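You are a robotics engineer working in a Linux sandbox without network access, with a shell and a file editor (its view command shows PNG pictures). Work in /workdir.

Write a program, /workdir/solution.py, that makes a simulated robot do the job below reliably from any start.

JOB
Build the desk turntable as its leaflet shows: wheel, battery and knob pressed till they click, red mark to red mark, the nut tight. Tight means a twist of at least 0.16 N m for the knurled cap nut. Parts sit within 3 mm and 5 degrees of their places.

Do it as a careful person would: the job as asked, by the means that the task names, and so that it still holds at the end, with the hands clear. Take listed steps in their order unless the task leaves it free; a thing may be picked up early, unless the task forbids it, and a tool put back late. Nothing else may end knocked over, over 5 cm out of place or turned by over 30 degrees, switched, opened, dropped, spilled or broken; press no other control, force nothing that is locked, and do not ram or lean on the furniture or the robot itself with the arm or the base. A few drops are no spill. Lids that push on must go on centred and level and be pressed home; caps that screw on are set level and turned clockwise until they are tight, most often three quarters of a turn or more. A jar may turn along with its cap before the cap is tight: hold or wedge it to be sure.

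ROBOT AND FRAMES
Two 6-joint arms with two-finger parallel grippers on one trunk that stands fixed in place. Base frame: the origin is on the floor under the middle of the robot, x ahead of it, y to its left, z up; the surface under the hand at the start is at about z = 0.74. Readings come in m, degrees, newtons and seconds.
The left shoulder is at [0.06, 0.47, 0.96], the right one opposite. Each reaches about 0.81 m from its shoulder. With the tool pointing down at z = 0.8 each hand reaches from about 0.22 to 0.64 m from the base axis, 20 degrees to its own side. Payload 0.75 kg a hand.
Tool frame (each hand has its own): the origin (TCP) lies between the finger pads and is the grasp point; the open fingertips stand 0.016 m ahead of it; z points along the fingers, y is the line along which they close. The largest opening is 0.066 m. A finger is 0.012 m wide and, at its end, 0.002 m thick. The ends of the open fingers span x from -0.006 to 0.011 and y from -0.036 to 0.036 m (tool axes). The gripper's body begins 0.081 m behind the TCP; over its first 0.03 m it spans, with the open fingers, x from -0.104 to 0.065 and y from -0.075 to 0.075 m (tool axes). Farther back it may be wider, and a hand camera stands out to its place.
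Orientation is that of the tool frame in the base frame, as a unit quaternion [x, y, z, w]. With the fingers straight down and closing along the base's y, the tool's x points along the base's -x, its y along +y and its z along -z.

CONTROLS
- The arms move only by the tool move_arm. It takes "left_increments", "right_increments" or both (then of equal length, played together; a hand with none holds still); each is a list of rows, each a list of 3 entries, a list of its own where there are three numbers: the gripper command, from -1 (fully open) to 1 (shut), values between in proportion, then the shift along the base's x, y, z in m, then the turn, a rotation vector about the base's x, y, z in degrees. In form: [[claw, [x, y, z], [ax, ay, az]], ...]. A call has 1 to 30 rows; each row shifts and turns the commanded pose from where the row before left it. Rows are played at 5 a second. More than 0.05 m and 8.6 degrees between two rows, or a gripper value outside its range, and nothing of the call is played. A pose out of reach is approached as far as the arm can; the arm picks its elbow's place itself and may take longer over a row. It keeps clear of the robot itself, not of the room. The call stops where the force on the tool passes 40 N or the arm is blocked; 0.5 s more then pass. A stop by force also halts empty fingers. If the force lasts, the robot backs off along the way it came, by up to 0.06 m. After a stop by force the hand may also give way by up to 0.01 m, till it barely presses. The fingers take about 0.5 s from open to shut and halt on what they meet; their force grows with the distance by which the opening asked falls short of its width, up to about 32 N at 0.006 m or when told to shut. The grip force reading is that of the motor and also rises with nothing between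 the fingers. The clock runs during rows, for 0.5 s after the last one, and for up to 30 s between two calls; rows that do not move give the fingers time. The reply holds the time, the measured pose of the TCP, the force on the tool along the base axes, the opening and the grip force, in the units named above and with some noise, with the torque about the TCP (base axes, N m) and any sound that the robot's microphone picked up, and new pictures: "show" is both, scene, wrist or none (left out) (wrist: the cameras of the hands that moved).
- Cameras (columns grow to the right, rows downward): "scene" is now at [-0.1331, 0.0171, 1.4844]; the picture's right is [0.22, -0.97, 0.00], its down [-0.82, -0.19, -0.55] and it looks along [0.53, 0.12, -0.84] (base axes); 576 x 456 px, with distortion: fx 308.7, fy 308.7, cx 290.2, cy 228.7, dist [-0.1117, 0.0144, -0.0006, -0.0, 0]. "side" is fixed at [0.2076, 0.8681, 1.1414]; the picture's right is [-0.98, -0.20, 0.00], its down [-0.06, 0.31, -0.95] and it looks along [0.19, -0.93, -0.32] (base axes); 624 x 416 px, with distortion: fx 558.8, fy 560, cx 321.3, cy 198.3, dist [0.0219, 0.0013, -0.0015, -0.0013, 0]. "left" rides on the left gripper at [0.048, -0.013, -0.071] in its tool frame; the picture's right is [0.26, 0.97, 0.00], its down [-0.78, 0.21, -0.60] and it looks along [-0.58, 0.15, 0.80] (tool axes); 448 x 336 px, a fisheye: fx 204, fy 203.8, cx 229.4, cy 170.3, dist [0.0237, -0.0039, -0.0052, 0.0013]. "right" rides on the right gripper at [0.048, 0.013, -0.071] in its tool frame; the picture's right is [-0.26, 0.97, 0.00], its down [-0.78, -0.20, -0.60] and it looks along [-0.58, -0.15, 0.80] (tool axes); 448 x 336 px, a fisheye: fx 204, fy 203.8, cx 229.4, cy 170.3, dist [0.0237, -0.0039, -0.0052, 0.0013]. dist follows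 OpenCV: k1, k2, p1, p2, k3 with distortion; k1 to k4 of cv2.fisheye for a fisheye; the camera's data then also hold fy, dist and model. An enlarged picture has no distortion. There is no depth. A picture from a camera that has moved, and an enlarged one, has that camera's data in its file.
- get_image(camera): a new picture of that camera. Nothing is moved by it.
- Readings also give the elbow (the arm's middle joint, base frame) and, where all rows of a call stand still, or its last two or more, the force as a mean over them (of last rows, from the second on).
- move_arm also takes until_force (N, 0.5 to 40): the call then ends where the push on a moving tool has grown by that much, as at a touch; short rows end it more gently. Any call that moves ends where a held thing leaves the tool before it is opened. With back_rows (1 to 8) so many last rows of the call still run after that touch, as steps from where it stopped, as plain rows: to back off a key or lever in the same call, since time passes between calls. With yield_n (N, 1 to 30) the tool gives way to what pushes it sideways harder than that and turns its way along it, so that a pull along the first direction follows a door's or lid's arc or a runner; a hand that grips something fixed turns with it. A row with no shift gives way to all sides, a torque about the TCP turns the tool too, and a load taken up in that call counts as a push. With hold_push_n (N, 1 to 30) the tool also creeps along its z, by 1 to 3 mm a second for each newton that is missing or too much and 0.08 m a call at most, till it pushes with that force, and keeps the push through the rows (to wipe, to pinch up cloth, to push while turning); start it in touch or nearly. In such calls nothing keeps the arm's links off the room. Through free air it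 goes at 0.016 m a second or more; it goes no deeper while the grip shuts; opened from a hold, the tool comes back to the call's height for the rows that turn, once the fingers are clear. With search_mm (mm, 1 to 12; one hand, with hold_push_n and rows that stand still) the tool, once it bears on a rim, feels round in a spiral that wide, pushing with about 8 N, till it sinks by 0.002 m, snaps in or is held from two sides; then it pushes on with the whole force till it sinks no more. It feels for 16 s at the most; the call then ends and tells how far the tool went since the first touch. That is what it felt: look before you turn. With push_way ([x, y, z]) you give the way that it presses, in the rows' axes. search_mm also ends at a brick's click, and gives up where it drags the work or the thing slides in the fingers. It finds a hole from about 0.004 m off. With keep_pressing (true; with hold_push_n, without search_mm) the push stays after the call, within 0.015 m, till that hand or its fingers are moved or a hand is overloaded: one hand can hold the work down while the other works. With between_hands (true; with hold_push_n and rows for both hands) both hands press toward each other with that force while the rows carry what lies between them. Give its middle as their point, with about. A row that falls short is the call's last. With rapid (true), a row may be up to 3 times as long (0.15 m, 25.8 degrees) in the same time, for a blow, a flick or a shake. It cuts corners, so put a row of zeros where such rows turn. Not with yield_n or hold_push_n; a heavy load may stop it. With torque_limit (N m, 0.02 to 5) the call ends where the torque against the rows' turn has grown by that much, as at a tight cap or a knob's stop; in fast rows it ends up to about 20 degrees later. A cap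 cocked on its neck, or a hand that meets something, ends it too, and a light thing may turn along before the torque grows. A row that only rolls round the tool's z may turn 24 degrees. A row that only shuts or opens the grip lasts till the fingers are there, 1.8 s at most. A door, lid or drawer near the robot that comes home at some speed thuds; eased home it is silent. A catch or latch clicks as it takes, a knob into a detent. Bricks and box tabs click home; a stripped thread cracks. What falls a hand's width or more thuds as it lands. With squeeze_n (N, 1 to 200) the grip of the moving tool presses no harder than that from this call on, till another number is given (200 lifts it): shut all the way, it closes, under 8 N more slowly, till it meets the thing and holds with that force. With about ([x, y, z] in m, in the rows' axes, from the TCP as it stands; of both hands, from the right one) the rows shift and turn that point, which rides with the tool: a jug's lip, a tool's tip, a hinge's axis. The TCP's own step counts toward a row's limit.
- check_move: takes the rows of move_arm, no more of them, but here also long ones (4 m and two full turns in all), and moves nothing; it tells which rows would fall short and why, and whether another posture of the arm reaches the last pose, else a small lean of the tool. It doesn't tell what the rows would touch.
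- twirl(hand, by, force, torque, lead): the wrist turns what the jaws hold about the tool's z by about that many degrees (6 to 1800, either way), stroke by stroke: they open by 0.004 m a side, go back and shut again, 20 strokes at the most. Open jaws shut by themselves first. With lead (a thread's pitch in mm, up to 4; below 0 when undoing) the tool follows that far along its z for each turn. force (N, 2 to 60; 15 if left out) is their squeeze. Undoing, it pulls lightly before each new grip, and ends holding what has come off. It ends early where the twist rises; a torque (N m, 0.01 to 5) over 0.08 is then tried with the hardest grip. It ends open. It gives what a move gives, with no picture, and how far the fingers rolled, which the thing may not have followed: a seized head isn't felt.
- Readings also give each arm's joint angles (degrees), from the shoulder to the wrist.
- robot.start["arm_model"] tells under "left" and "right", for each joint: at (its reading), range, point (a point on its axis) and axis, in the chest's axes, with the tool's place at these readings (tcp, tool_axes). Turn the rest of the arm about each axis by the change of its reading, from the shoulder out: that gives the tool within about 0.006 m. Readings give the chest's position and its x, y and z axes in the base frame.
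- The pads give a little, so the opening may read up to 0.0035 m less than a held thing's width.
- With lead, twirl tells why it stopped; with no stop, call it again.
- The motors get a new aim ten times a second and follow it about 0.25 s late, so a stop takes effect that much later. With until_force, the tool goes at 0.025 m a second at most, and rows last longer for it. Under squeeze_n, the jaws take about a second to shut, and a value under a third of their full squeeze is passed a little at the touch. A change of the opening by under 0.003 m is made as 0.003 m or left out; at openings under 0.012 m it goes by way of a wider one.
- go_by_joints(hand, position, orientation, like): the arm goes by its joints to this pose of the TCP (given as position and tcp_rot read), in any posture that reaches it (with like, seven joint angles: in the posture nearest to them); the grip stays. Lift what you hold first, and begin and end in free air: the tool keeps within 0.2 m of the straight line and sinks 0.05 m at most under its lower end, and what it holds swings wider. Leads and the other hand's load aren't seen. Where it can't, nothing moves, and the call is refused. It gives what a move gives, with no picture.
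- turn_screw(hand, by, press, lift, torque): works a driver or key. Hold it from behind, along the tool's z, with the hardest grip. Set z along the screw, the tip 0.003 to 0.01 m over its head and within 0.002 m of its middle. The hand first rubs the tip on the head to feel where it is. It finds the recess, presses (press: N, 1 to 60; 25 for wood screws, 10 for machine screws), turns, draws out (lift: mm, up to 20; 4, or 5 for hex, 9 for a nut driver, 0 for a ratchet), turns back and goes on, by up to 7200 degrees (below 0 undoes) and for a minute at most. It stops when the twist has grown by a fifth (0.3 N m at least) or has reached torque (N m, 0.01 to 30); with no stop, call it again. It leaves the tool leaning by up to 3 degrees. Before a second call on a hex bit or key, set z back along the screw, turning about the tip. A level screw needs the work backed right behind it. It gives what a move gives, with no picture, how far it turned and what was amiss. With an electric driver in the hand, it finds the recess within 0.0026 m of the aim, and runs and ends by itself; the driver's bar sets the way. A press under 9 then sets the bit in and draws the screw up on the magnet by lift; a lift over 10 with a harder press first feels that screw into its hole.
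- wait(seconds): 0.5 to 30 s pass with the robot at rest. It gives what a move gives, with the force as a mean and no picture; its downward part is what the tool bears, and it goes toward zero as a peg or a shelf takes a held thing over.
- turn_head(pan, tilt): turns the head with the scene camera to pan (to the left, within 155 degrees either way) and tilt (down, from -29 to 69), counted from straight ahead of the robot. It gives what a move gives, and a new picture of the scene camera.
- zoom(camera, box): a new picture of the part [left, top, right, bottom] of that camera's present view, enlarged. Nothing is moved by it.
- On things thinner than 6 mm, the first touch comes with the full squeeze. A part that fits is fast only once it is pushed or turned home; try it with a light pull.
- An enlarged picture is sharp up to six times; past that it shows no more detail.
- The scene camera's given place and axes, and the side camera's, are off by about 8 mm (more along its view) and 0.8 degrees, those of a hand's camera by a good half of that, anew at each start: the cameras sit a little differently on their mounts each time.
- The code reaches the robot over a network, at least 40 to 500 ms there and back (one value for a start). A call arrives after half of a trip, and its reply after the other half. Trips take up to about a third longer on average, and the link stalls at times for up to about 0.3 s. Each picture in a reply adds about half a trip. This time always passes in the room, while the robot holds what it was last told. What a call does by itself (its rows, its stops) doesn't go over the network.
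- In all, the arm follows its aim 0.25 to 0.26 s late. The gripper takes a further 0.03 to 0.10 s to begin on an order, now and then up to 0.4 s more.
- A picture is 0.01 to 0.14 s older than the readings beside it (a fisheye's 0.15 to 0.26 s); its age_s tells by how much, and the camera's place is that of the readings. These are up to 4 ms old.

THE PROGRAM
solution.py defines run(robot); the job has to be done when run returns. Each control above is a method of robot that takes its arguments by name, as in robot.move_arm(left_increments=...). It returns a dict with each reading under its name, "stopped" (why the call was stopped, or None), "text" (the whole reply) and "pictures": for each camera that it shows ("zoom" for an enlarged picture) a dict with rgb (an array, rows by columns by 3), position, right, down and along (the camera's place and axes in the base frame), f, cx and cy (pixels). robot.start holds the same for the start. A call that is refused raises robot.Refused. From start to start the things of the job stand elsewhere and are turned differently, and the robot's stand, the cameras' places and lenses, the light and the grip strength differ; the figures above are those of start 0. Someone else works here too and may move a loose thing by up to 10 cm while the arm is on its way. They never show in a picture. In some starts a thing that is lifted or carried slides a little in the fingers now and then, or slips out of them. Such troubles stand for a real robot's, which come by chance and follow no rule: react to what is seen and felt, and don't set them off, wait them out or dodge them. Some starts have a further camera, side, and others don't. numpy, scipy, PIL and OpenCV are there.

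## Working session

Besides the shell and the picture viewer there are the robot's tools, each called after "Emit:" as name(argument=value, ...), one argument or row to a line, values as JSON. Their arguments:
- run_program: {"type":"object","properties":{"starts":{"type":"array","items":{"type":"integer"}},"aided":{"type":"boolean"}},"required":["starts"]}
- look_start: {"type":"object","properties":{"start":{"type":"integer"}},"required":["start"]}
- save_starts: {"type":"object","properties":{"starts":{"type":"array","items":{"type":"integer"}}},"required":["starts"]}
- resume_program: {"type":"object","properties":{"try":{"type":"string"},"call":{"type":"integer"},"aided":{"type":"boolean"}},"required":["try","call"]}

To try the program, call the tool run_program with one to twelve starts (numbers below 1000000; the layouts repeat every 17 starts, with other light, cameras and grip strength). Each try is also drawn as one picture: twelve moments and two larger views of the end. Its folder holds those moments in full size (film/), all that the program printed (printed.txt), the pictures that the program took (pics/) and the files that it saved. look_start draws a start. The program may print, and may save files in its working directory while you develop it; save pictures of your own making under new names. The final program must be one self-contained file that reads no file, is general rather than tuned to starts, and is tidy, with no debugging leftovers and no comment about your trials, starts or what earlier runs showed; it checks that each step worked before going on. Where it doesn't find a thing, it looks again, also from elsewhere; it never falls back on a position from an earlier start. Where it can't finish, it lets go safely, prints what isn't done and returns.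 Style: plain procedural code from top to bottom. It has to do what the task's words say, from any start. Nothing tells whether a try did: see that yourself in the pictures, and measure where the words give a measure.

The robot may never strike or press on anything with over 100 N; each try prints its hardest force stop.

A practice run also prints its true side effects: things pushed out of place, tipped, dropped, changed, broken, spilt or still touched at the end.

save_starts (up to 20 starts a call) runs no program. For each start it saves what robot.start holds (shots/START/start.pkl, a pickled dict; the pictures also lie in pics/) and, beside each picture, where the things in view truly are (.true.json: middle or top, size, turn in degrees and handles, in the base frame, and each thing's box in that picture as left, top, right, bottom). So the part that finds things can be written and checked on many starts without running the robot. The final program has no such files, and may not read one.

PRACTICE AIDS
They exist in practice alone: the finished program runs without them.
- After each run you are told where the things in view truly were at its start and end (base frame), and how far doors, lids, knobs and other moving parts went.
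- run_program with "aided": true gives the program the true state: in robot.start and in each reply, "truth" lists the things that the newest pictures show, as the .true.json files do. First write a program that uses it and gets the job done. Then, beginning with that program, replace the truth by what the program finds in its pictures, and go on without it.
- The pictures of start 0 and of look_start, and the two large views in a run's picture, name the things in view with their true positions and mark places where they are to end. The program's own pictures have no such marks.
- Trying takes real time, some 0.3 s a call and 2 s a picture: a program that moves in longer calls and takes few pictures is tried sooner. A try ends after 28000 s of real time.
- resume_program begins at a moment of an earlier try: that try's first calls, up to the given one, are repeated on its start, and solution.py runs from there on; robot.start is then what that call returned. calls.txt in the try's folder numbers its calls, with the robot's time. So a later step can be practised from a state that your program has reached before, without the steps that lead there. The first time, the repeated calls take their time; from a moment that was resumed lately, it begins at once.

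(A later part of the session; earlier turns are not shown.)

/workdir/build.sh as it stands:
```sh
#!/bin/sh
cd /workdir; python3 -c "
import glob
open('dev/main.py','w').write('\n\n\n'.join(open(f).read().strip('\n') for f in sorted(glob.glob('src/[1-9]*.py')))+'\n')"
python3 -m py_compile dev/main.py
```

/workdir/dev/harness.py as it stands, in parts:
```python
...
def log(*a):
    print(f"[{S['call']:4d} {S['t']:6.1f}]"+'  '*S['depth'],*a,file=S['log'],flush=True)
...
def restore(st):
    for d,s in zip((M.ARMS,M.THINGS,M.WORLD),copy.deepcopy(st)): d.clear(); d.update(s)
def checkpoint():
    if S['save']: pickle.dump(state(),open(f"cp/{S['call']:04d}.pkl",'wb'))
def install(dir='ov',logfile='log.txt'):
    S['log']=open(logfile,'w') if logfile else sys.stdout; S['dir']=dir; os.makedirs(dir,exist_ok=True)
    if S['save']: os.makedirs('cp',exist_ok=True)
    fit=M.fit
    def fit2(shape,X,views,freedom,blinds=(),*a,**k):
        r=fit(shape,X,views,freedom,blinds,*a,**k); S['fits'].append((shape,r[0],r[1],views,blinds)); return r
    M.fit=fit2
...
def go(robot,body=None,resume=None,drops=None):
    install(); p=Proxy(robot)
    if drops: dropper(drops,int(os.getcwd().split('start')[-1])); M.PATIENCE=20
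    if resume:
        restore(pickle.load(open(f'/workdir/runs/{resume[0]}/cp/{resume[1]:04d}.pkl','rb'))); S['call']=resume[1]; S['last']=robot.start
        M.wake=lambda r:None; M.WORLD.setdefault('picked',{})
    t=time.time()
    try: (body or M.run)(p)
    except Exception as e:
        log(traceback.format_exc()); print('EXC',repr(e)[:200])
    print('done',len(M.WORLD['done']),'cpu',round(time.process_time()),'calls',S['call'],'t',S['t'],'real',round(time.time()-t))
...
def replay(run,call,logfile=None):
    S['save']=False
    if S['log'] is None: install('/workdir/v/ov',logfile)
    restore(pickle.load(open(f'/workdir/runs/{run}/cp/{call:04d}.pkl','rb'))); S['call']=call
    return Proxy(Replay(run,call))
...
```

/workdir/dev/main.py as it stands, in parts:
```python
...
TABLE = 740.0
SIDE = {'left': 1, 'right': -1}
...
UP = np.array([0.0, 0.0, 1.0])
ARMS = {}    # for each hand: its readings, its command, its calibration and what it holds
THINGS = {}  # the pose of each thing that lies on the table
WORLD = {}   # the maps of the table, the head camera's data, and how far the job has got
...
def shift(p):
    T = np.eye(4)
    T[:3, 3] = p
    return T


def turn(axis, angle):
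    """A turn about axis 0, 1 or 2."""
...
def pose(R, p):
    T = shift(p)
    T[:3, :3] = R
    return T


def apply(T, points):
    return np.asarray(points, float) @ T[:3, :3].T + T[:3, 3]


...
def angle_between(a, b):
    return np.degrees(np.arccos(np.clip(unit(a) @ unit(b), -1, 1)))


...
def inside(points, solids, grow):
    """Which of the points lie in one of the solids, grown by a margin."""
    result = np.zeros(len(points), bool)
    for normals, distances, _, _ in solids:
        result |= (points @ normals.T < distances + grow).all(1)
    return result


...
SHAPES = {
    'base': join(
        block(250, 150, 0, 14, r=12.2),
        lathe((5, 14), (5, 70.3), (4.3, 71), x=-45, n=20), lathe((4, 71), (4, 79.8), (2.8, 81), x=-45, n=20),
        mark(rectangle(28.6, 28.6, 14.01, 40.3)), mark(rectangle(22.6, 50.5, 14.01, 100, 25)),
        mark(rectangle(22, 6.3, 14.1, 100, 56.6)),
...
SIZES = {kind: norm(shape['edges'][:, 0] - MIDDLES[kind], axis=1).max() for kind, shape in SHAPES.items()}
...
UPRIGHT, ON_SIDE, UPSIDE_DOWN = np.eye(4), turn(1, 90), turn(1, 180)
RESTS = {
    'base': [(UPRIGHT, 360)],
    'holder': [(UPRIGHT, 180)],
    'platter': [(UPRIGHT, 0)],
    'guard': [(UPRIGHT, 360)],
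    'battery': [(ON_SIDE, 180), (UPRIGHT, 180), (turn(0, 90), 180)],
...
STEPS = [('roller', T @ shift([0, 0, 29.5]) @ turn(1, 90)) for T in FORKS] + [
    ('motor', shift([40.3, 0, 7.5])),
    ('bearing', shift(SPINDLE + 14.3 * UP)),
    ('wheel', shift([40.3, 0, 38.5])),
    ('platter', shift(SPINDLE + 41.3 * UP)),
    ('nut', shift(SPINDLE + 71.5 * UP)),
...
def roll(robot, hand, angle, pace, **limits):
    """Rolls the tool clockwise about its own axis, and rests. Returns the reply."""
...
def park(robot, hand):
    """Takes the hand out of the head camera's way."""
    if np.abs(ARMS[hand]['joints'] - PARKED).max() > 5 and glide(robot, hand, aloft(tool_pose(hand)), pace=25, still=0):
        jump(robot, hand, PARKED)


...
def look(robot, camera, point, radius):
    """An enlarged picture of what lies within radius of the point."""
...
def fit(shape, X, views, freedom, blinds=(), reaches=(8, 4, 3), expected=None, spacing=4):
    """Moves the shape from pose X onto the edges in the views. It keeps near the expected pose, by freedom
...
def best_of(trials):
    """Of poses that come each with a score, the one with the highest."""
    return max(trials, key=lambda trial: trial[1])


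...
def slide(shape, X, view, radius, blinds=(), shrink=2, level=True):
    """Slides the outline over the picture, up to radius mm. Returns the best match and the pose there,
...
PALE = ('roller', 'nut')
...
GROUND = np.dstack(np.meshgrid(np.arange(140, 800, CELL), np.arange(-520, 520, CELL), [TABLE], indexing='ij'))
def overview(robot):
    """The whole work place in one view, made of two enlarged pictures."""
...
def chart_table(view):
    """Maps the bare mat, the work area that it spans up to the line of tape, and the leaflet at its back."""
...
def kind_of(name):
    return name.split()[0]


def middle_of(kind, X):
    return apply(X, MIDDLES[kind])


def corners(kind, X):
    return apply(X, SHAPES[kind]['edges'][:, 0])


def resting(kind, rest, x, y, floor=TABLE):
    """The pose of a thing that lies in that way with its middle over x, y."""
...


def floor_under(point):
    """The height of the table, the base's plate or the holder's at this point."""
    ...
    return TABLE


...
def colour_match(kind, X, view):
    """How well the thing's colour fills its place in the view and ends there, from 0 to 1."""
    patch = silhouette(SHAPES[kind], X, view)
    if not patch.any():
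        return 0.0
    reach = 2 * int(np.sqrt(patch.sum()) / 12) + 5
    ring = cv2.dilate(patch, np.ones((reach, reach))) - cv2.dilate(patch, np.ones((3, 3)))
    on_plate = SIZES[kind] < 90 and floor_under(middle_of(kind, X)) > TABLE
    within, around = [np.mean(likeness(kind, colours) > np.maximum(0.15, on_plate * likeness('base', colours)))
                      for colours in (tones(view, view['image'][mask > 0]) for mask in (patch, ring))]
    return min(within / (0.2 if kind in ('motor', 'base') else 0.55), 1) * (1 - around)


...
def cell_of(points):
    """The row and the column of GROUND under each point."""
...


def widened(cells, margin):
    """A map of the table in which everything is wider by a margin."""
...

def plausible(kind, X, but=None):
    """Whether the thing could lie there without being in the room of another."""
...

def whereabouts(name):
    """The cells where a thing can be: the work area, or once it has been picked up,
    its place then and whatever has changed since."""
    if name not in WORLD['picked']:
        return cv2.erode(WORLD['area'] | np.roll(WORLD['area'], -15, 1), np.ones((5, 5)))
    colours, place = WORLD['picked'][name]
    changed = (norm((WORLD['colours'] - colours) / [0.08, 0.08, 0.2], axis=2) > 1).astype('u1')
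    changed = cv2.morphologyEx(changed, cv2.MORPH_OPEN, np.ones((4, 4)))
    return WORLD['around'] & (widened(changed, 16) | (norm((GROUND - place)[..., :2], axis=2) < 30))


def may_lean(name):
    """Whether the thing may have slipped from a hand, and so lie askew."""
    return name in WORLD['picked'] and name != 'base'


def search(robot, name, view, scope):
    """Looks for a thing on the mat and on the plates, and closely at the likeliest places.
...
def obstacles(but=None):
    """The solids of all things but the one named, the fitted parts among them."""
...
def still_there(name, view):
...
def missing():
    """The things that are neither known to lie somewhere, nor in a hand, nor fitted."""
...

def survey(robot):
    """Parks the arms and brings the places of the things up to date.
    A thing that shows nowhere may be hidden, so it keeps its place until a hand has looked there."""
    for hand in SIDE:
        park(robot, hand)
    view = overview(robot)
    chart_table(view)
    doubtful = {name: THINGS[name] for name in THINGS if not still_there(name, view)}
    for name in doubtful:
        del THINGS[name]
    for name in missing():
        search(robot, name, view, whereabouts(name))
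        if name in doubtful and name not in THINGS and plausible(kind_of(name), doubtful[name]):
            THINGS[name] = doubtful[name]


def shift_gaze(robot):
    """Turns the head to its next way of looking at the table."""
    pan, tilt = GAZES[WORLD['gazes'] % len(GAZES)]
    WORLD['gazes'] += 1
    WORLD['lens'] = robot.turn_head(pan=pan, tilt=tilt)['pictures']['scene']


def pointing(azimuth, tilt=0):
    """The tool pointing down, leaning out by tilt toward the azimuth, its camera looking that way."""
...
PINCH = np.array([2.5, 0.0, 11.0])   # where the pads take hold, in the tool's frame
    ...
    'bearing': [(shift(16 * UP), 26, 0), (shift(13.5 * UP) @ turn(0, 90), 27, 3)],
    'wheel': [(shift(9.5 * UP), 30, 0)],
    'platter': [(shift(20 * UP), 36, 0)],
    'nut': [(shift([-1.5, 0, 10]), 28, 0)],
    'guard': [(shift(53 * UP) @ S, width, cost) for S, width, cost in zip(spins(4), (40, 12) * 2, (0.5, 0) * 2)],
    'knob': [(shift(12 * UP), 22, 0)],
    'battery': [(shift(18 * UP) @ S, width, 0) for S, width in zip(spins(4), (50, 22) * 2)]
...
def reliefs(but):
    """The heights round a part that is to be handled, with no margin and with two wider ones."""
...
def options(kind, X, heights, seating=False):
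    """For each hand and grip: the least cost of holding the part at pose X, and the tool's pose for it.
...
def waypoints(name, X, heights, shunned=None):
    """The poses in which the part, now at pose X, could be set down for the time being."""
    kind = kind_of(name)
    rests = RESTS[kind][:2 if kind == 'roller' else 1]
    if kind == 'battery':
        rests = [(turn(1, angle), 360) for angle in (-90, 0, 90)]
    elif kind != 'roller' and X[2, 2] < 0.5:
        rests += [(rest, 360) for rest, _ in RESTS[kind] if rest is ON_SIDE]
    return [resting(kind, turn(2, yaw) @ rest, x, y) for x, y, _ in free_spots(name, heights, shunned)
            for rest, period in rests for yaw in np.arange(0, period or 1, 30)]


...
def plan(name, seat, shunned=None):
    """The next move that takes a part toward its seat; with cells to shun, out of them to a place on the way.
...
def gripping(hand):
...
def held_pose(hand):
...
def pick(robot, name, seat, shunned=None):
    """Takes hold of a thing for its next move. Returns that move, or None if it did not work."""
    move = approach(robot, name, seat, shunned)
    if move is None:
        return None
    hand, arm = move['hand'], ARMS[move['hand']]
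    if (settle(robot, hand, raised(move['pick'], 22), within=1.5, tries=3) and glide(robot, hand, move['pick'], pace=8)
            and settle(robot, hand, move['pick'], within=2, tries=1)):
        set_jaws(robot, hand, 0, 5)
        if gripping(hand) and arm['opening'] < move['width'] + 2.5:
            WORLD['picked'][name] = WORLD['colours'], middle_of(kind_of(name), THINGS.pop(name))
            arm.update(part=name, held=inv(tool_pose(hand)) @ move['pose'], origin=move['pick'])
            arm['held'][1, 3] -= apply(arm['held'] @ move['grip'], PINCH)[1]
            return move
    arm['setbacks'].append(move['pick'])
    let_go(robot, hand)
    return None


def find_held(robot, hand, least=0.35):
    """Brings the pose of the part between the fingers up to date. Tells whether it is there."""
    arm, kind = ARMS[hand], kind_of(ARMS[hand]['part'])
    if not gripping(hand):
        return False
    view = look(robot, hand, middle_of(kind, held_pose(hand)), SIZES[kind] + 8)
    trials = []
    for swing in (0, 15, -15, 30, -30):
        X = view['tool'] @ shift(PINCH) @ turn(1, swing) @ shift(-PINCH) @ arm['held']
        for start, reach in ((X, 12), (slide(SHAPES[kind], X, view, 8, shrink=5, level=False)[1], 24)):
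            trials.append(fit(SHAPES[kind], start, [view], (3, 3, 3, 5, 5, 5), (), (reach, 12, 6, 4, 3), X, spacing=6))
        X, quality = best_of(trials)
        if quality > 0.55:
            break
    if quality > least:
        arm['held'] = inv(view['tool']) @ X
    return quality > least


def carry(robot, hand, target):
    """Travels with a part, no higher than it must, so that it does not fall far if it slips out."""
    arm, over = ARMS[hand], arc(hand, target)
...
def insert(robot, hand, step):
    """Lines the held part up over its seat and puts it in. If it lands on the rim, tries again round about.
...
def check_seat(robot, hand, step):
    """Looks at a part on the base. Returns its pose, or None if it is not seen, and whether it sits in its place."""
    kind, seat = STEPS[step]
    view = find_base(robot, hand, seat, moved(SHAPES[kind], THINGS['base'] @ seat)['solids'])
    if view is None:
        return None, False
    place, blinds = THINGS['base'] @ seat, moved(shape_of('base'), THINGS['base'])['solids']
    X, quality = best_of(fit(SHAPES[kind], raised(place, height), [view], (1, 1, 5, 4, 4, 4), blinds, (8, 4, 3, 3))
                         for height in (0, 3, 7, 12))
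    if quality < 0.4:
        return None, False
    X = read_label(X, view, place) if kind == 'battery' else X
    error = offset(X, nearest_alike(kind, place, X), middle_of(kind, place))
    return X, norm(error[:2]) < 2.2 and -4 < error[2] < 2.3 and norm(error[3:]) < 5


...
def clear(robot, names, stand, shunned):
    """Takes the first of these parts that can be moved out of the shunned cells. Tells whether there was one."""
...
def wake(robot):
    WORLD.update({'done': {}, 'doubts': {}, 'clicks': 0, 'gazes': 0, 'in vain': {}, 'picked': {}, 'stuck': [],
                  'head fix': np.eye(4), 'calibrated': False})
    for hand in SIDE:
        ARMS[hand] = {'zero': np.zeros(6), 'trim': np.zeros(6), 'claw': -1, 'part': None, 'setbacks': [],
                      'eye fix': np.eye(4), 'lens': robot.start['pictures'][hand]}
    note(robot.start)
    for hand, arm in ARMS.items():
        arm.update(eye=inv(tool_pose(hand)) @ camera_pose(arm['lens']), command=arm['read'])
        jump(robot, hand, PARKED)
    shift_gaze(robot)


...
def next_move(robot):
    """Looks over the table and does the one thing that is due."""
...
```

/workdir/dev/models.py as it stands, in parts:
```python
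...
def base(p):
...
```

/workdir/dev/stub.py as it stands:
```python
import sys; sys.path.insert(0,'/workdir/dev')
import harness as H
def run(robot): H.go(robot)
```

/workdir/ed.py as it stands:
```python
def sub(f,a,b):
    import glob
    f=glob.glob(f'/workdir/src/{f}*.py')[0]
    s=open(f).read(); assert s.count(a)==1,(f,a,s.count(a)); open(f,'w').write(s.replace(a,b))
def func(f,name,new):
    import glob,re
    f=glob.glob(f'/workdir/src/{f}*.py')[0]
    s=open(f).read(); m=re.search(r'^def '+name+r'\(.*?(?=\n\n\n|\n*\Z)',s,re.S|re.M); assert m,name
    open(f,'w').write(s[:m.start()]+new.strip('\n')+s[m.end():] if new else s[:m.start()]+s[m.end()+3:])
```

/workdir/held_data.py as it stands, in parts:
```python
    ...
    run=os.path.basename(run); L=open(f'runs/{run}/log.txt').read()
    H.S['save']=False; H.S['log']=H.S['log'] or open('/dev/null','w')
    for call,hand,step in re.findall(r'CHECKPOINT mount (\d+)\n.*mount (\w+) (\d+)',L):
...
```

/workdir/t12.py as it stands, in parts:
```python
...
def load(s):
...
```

```bash
cd /workdir; python3 - <<'E'
from ed import *
func(8,'find_held','''
def find_held(robot, hand, least=0.35):
    """Brings the pose of the part between the fingers up to date; it may have slid or swung there.
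    Tells whether it is there."""
    arm, kind = ARMS[hand], kind_of(ARMS[hand]['part'])
    if not gripping(hand):
        return False
    view = look(robot, hand, middle_of(kind, held_pose(hand)), SIZES[kind] + 8)
    axis, trials = (view['tool'] @ arm['held'])[:3, 2], []
    for swing, depth in ((0, 0), (0, 5), (0, -5), (15, 0), (-15, 0), (30, 0), (-30, 0), (0, 10)):
        X = view['tool'] @ shift(PINCH + depth * UP) @ turn(1, swing) @ shift(-PINCH) @ arm['held']
        for start, reach in ((X, 12), (slide(SHAPES[kind], X, view, 8, shrink=5, level=False)[1], 24)):
            Y, quality = fit(SHAPES[kind], start, [view], (3, 3, 3, 5, 5, 5), (), (reach, 12, 6, 4, 3), X, spacing=6)
            trials.append((Y, quality - min(angle_between(Y[:3, 2], axis) / 150, 0.1)))
        X, quality = best_of(trials)
        if quality > 0.7:
            break
    if quality > least:
        arm['held'] = inv(view['tool']) @ X
    return quality > least
''')
sub(8,"""    return X, norm(error[:2]) < 2.2 and -4 < error[2] < 2.3 and norm(error[3:]) < 5""","""    seated = norm(error[:2]) < 2.2 and -4 < error[2] < 2.3 and norm(error[3:]) < 5
    return X, seated and (kind != 'motor' or quality > 0.65)""")
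sub(8,'''"""Looks at a part on the base. Returns its pose, or None if it is not seen, and whether it sits in its place."""''','''"""Looks at a part on the base. Returns its pose, or None if it is not seen, and whether it sits in its place.
    The motor has to fit well, since its outline is much the same when it lies on its side."""''')
E
./build.sh; ls runs/033_start114/cp | head -14 | tr '\n' ' '; cat > t45.py <<'E'
import sys,pickle,glob; sys.path.insert(0,'dev'); import harness as H, main as M, numpy as np, cv2
vs=[]
for c in map(int,sys.argv[2:]):
    r=H.replay(sys.argv[1],c,'/dev/null')
    for h in M.SIDE: M.park(r,h)
    v=M.overview(r); M.chart_table(v); vs.append((v,M.WORLD['colours'].copy()))
d=np.linalg.norm((vs[1][1]-vs[0][1])/[0.08,0.08,0.2],axis=2)
top=cv2.resize(np.clip(vs[1][0]['image'][20:330,:620],0,255).astype('u1')[...,::-1],None,fx=1.2,fy=1.2,interpolation=cv2.INTER_CUBIC)
m=np.clip(d*128,0,255).astype('u1')[::-1,::-1]; m=np.dstack([m]*3); m[...,2]=np.maximum(m[...,2],50*M.WORLD['area'][::-1,::-1]); m[...,0]=np.maximum(m[...,0],50*M.WORLD['around'][::-1,::-1])
m=cv2.resize(m,(int(m.shape[1]*top.shape[0]/m.shape[0]),top.shape[0]))
cv2.imwrite('v/a.png',np.hstack([top,m]))
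E
grep CHECKP runs/033_start114/log.txt | awk '$NF>130&&$NF<240{print $NF}' | tr '\n' ' '
```

```text
0003.pkl 0051.pkl 0078.pkl 0095.pkl 0110.pkl 0126.pkl 0140.pkl 0147.pkl 0185.pkl 0199.pkl 0211.pkl 0222.pkl 0228.pkl 0286.pkl 140 147 185 199 211 222 228 
```

```bash
cd /workdir; python3 t45.py 033_start114 140 147
```

```text
(no output)
```

View /workdir/v/a.png

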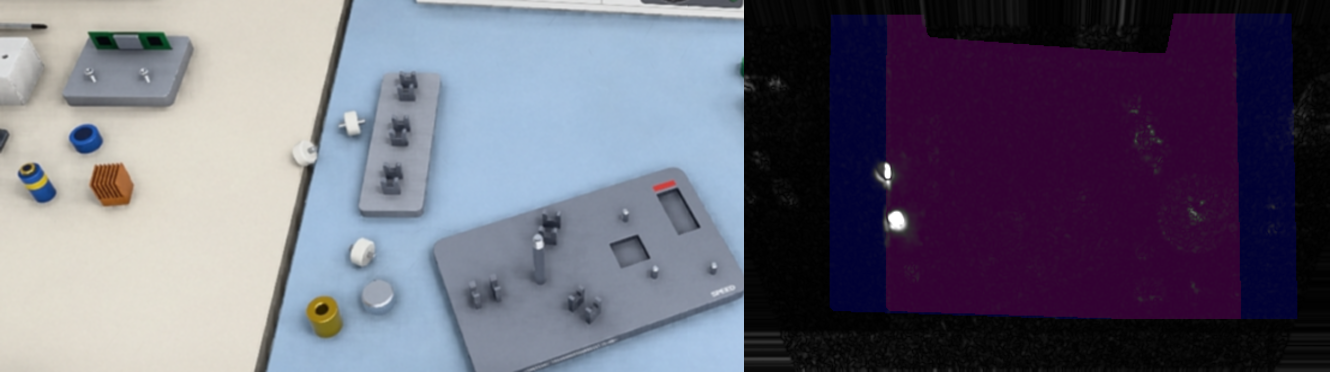

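```bash
cd /workdir; python3 - <<'E'
from ed import *
func(5,'whereabouts','''
def changes(name):
    """The cells where a thing was last seen lying, and those that have changed since."""
    colours, place = WORLD['last seen'][name]
    changed = (norm((WORLD['colours'] - colours) / [0.08, 0.08, 0.2], axis=2) > 1).astype('u1')
    changed = cv2.morphologyEx(changed, cv2.MORPH_OPEN, np.ones((3, 3)))
    return WORLD['around'] & (widened(changed, 16) | (norm((GROUND - place)[..., :2], axis=2) < 30))
''')
func(5,'may_lean','''
def may_lean(name):
    """Whether the thing may have slipped from a hand or been moved by someone else, and so lie askew."""
    return name in WORLD['picked'] | WORLD['strayed'] and name != 'base'
''')
func(5,'survey','''
def survey(robot):
    """Parks the arms and brings the places of the things up to date.
    A thing that shows nowhere may be hidden, so it keeps its place until a hand has looked there.
    After that, or once it has been picked up, it is sought wherever the table has changed."""
    for hand in SIDE:
        park(robot, hand)
    view = overview(robot)
    chart_table(view)
    doubtful = {name: THINGS[name] for name in THINGS if not still_there(name, view)}
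    for name in doubtful:
        del THINGS[name]
    for name in missing():
        if name not in WORLD['picked']:
            search(robot, name, view, cv2.erode(WORLD['area'] | np.roll(WORLD['area'], -15, 1), np.ones((5, 5))))
        if name not in THINGS and name in WORLD['last seen'] and (name in WORLD['picked'] or name not in doubtful):
            WORLD['strayed'].add(name)
            search(robot, name, view, changes(name))
        if name in doubtful and name not in THINGS and plausible(kind_of(name), doubtful[name]):
            THINGS[name] = doubtful[name]
    for name, X in THINGS.items():
        if X is not doubtful.get(name):
            WORLD['last seen'][name] = WORLD['colours'], middle_of(kind_of(name), X)
''')
sub(5,"""    return min(within / (0.2 if kind in ('motor', 'base') else 0.55), 1) * (1 - around)""","""    on_mat = kind not in PALE or WORLD['area'][cell_of(middle_of(kind, X) + [0, 20, 0])]
    return min(within / (0.2 if kind in ('motor', 'base') else 0.55), 1) * (1 - around * (1 if on_mat else 0.3))""")
sub(5,'''"""How well the thing's colour fills its place in the view and ends there, from 0 to 1."""''','''"""How well the thing's colour fills its place in the view and ends there, from 0 to 1.
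    Beside the mat, the table may be as pale as the thing."""''')
sub(8,"""            WORLD['picked'][name] = WORLD['colours'], middle_of(kind_of(name), THINGS.pop(name))
""","""            WORLD['picked'].add(name)
            WORLD['last seen'][name] = WORLD['colours'], middle_of(kind_of(name), THINGS.pop(name))
""")
sub(9,"""    WORLD.update({'done': {}, 'doubts': {}, 'clicks': 0, 'gazes': 0, 'in vain': {}, 'picked': {}, 'stuck': [],
                  'head fix': np.eye(4), 'calibrated': False})""","""    WORLD.update({'done': {}, 'doubts': {}, 'clicks': 0, 'gazes': 0, 'head fix': np.eye(4), 'calibrated': False,
                  'last seen': {}, 'in vain': {}, 'picked': set(), 'strayed': set(), 'stuck': []})""")
sub(6,"""    return [resting(kind, turn(2, yaw) @ rest, x, y) for x, y, _""","""    if kind != 'roller' and (X[2, 2] < -0.98 or kind == 'battery' and abs(X[2, 1]) > 0.98):
        rests += [(pose(X[:3, :3], 0), 360)]
    return [resting(kind, turn(2, yaw) @ rest, x, y) for x, y, _""")
sub(6,'''"""The poses in which the part, now at pose X, could be set down for the time being."""''','''"""The poses in which the part, now at pose X, could be set down for the time being:
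    the way it is to be fitted, on its side, or as it lies now."""''')
s=open('dev/harness.py').read()
s=s.replace("""    for d,s in zip((M.ARMS,M.THINGS,M.WORLD),copy.deepcopy(st)): d.clear(); d.update(s)
""","""    for d,s in zip((M.ARMS,M.THINGS,M.WORLD),copy.deepcopy(st)): d.clear(); d.update(s)
    W=M.WORLD
    if 'last seen' not in W:
        W['last seen']=dict(W.get('picked',{})); W['picked']=set(W.get('picked',{})); W['strayed']=set()
        if 'colours' in W:
            for n in M.NAMES:
                if n in M.THINGS: W['last seen'][n]=W['colours'],M.middle_of(M.kind_of(n),M.THINGS[n])
                elif n not in W['last seen'] and W['in vain'].get(M.kind_of(n)): W['last seen'][n]=W['colours'],W['in vain'][M.kind_of(n)][-1]
""").replace("; M.WORLD.setdefault('picked',{})","")
open('dev/harness.py','w').write(s)
E
./build.sh; python3 - <<'E'
import sys; sys.path.insert(0,'/workdir/dev'); import harness as H, main as M, time
r=H.replay('033_start120',531)
t=time.time(); M.plan('battery',M.THINGS['base']@M.STEPS[10][1]); print(time.time()-t)
E
cat > solution.py <<'E'
import sys; sys.path.insert(0,'/workdir/dev')
import harness as H, main as M
def body(robot):
    for _ in range(5):
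        if len(M.WORLD['done'])<3: M.next_move(robot)
def run(robot): H.go(robot,body,resume=('033_start114',147))
E
```

```text
[ 531    0.0] = plan battery <473.7,-96.9,747.4 t0.2 y-26> -> {hand=right width=50 pick=<586.1,-137.0,761.3 t22.7 y0> put=<382.5,-236.0,761.3 t22.7 y-180> place=<376.0,-235.9,770.1 t0.3 y0> cost=17.76}  
1.5086643695831299
```

Emit:
resume_program(
  try="033_start114",
  call=147,
  aided=true,
)

```text
start 114: the program ran to its end; ended at 355 s after 79 calls; force stops 0; side effects: none; picture: runs/034_start114/film.png
truly, at the start (base frame, m): turntable base middle [0.543, 0.002, 0.781], turned -80.0 degrees; roller middle [0.386, 0.203, 0.752], turned 67.0 degrees; roller middle [0.541, 0.237, 0.752], turned -74.0 degrees; roller middle [0.415, 0.253, 0.752], turned 29.0 degrees; brass bearing middle [0.318, 0.225, 0.754], turned -114.0 degrees; stepper motor middle [0.31, 0.032, 0.76], turned 114.0 degrees; dotted platter middle [0.433, -0.288, 0.755], turned 158.0 degrees; wheel guard middle [0.312, -0.111, 0.768], turned 39.0 degrees; drive wheel middle [0.414, 0.034, 0.747], turned 8.0 degrees; knurled cap nut middle [0.405, -0.104, 0.748], turned 86.0 degrees; battery pack middle [0.29, -0.201, 0.751], turned -179.0 degrees; speed knob middle [0.625, -0.174, 0.75], turned 173.0 degrees; roller holder middle [0.523, 0.185, 0.756], turned -90.0 degrees; white plug middle [0.346, -0.429, 0.746], turned 0.0 degrees; white plug middle [0.3, -0.429, 0.746], turned 0.0 degrees; green plug middle [0.405, -0.429, 0.745], turned 0.0 degrees
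truly, at the end (base frame, m): turntable base middle [0.372, -0.001, 0.781], turned -68.0 degrees; roller middle [0.337, 0.087, 0.77], turned 112.0 degrees; roller middle [0.325, 0.002, 0.77], turned -128.0 degrees; roller middle [0.404, 0.034, 0.77], turned 172.0 degrees; brass bearing middle [0.318, 0.225, 0.754], turned -114.0 degrees; stepper motor middle [0.3, -0.291, 0.76], turned 120.0 degrees; dotted platter middle [0.433, -0.288, 0.755], turned 158.0 degrees; wheel guard middle [0.542, -0.199, 0.768], turned -60.0 degrees; drive wheel middle [0.364, -0.193, 0.747], turned -68.0 degrees; knurled cap nut middle [0.342, 0.183, 0.748], turned -154.0 degrees; battery pack middle [0.29, -0.201, 0.751], turned -179.0 degrees; speed knob middle [0.625, -0.174, 0.75], turned 173.0 degrees; roller holder middle [0.523, 0.185, 0.756], turned -90.0 degrees; white lead middle [0.323, -0.544, 0.743]; white plug middle [0.3, -0.429, 0.746], turned 0.0 degrees; white plug middle [0.346, -0.429, 0.746], turned 0.0 degrees
done 3 cpu 5 calls 226 t 355.0 real 155
```

```bash
cd /workdir; cp dev/stub.py solution.py; cat > t46.py <<'E'
"""planner fuzz: the due part anywhere near its place / its way, in any rest"""
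import sys,glob,re,os,collections,time; sys.path.insert(0,'dev'); import harness as H, main as M, numpy as np, pickle
from main import *
rng=np.random.default_rng(int(sys.argv[1])); res=collections.defaultdict(list); bad=[]
cps=[]
for f in glob.glob('runs/03[13]*/log.txt'):
    for c,name,step in re.findall(r'CHECKPOINT next_move (\d+)\n(?:(?!.*CHECKPOINT).*\n)*?.*\] advance ([a-z]+(?: \d)?) (\d+)\n',open(f).read()): cps.append((os.path.dirname(f),int(c),name,int(step)))
t0=time.time()
while time.time()-t0<float(sys.argv[2]):
    run,c,name,step=cps[rng.integers(len(cps))]
    H.restore(pickle.load(open(f'{run}/cp/{c:04d}.pkl','rb')))
    if name not in THINGS or 'base' not in THINGS: continue
    kind=kind_of(name); seat=THINGS['base']@STEPS[step][1]; p=middle_of(kind,THINGS[name])
    drop=rng.random()<0.5
    a=rng.uniform(0,6.28); p=p+(seat[:3,3]-p)*rng.random()*drop+rng.uniform(0,60 if drop else 100)*np.array([np.cos(a),np.sin(a),0])
    rests=[r for r,_ in RESTS[kind]]+([UPSIDE_DOWN,turn(1,-90)] if kind=='battery' else [])
    rest=rests[rng.integers(len(rests))] if drop else pose(THINGS[name][:3,:3],0)
    X=resting(kind,turn(2,rng.uniform(0,360))@rest,p[0],p[1],floor_under(p) if drop else TABLE)
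    if not WORLD['area'][cell_of(p)] or inside(corners(kind,X),obstacles(name)+WORLD['leaflet'],-0.5 if drop else 8).any() or not plausible(kind,X,name): continue
    THINGS[name]=X; m=plan(name,seat); up=int(round(X[2,2]))
    key=kind,'drop' if drop else 'move',up if kind!='roller' else 0
    res[key].append(m is None)
    if m is None: bad.append((run,c,name,step,X,drop))
for k in sorted(res):
    if any(res[k]): print(*k,sum(res[k]),'/',len(res[k]))
print('total',sum(map(sum,res.values())),sum(map(len,res.values())))
pickle.dump(bad,open(f'v/bad{sys.argv[1]}.pkl','wb'))
E
(python3 t46.py 0 200 > v/o0 2>&1 & python3 t46.py 1 200 > v/o1 2>&1; wait); cat v/o0; echo; cat v/o1
```

```text
battery drop -1 2 / 7
battery drop 0 1 / 22
knob drop -1 1 / 9
knob drop 0 5 / 9
nut drop -1 9 / 9
nut drop 1 1 / 5
wheel drop -1 6 / 6
wheel drop 0 1 / 6
total 26 419

bearing drop 0 1 / 11
knob drop -1 1 / 5
motor drop 0 1 / 9
nut drop -1 5 / 5
nut drop 0 2 / 10
wheel drop -1 5 / 5
total 15 436
```

```bash
cd /workdir; python3 - <<'E'
from ed import *
sub(6,"""    'wheel': [(shift(9.5 * UP), 30, 0)],""","""    'wheel': [(shift(9.5 * UP), 30, 0), (shift(4.5 * UP), 30, 4)],""")
sub(6,"""    'nut': [(shift([-1.5, 0, 10]), 28, 0)],""","""    'nut': [(shift([-1.5, 0, 10]), 28, 0), (shift(6 * UP), 28, 4)],""")
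sub(6,"""    'knob': [(shift(12 * UP), 22, 0)],""","""    'knob': [(shift(12 * UP), 22, 0), (shift(8 * UP), 22, 4)],""")
E
./build.sh; cat > t47.py <<'E'
import sys,pickle; sys.path.insert(0,'dev'); import harness as H, main as M, numpy as np
from main import *
for run,c,name,step,X,drop in pickle.load(open(f'v/bad{sys.argv[1]}.pkl','rb')):
    H.restore(pickle.load(open(f'{run}/cp/{c:04d}.pkl','rb'))); THINGS[name]=X; kind=kind_of(name)
    m=plan(name,THINGS['base']@STEPS[step][1])
    if m is None:
        take=options(kind,X,reliefs(name))[0]
        print(name,'up',round(X[2,2]),middle_of(kind,X).round(),'take',np.min(take).round(1),'on base',apply(inv(THINGS['base']),middle_of(kind,X))[:2].round())
E
(python3 t47.py 0 > v/o0 2>&1 & python3 t47.py 1 > v/o1 2>&1; wait); cat v/o0 v/o1
```

```text
battery up -1 [ 363. -236.  769.] take inf on base [108. -20.]
knob up 0 [342.  55. 765.] take inf on base [ 7. 15.]
knob up 0 [ 413. -126.  765.] take inf on base [ 94. -30.]
nut up -1 [348.  -3. 762.] take inf on base [-54.  25.]
battery up -1 [432. -91. 769.] take inf on base [83.  8.]
battery up 0 [327. -14. 765.] take inf on base [-118.   -9.]
nut up 1 [351.  49. 762.] take inf on base [-54.  27.]
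knob up 0 [278.  -4. 765.] take inf on base [ 72. -43.]
knob up -1 [310.  98. 764.] take inf on base [-33. -21.]
nut up -1 [ 291. -127.  748.] take inf on base [ 16. -77.]
knob up 0 [341. 130. 765.] take inf on base [-85.  26.]
knob up 0 [ 402. -163.  765.] take inf on base [112. -64.]
bearing up 0 [394.  67. 767.] take inf on base [-51.  45.]
nut up 0 [ 353. -328.  754.] take inf on base [ 188. -106.]
motor up 0 [615. -59. 754.] take inf on base [-68. 227.]
knob up -1 [365. 143. 764.] take inf on base [-85.  53.]
nut up 0 [349. 174. 754.] take inf on base [-140.   69.]
nut up -1 [369. -24. 762.] take inf on base [-96.  43.]
nut up -1 [367.  70. 762.] take inf on base [-65.  50.]
```

```bash
cd /workdir; cp dev/main.py dev/main035.py; cat solution.py
```

```text
import sys; sys.path.insert(0,'/workdir/dev')
import harness as H
def run(robot): H.go(robot)
```

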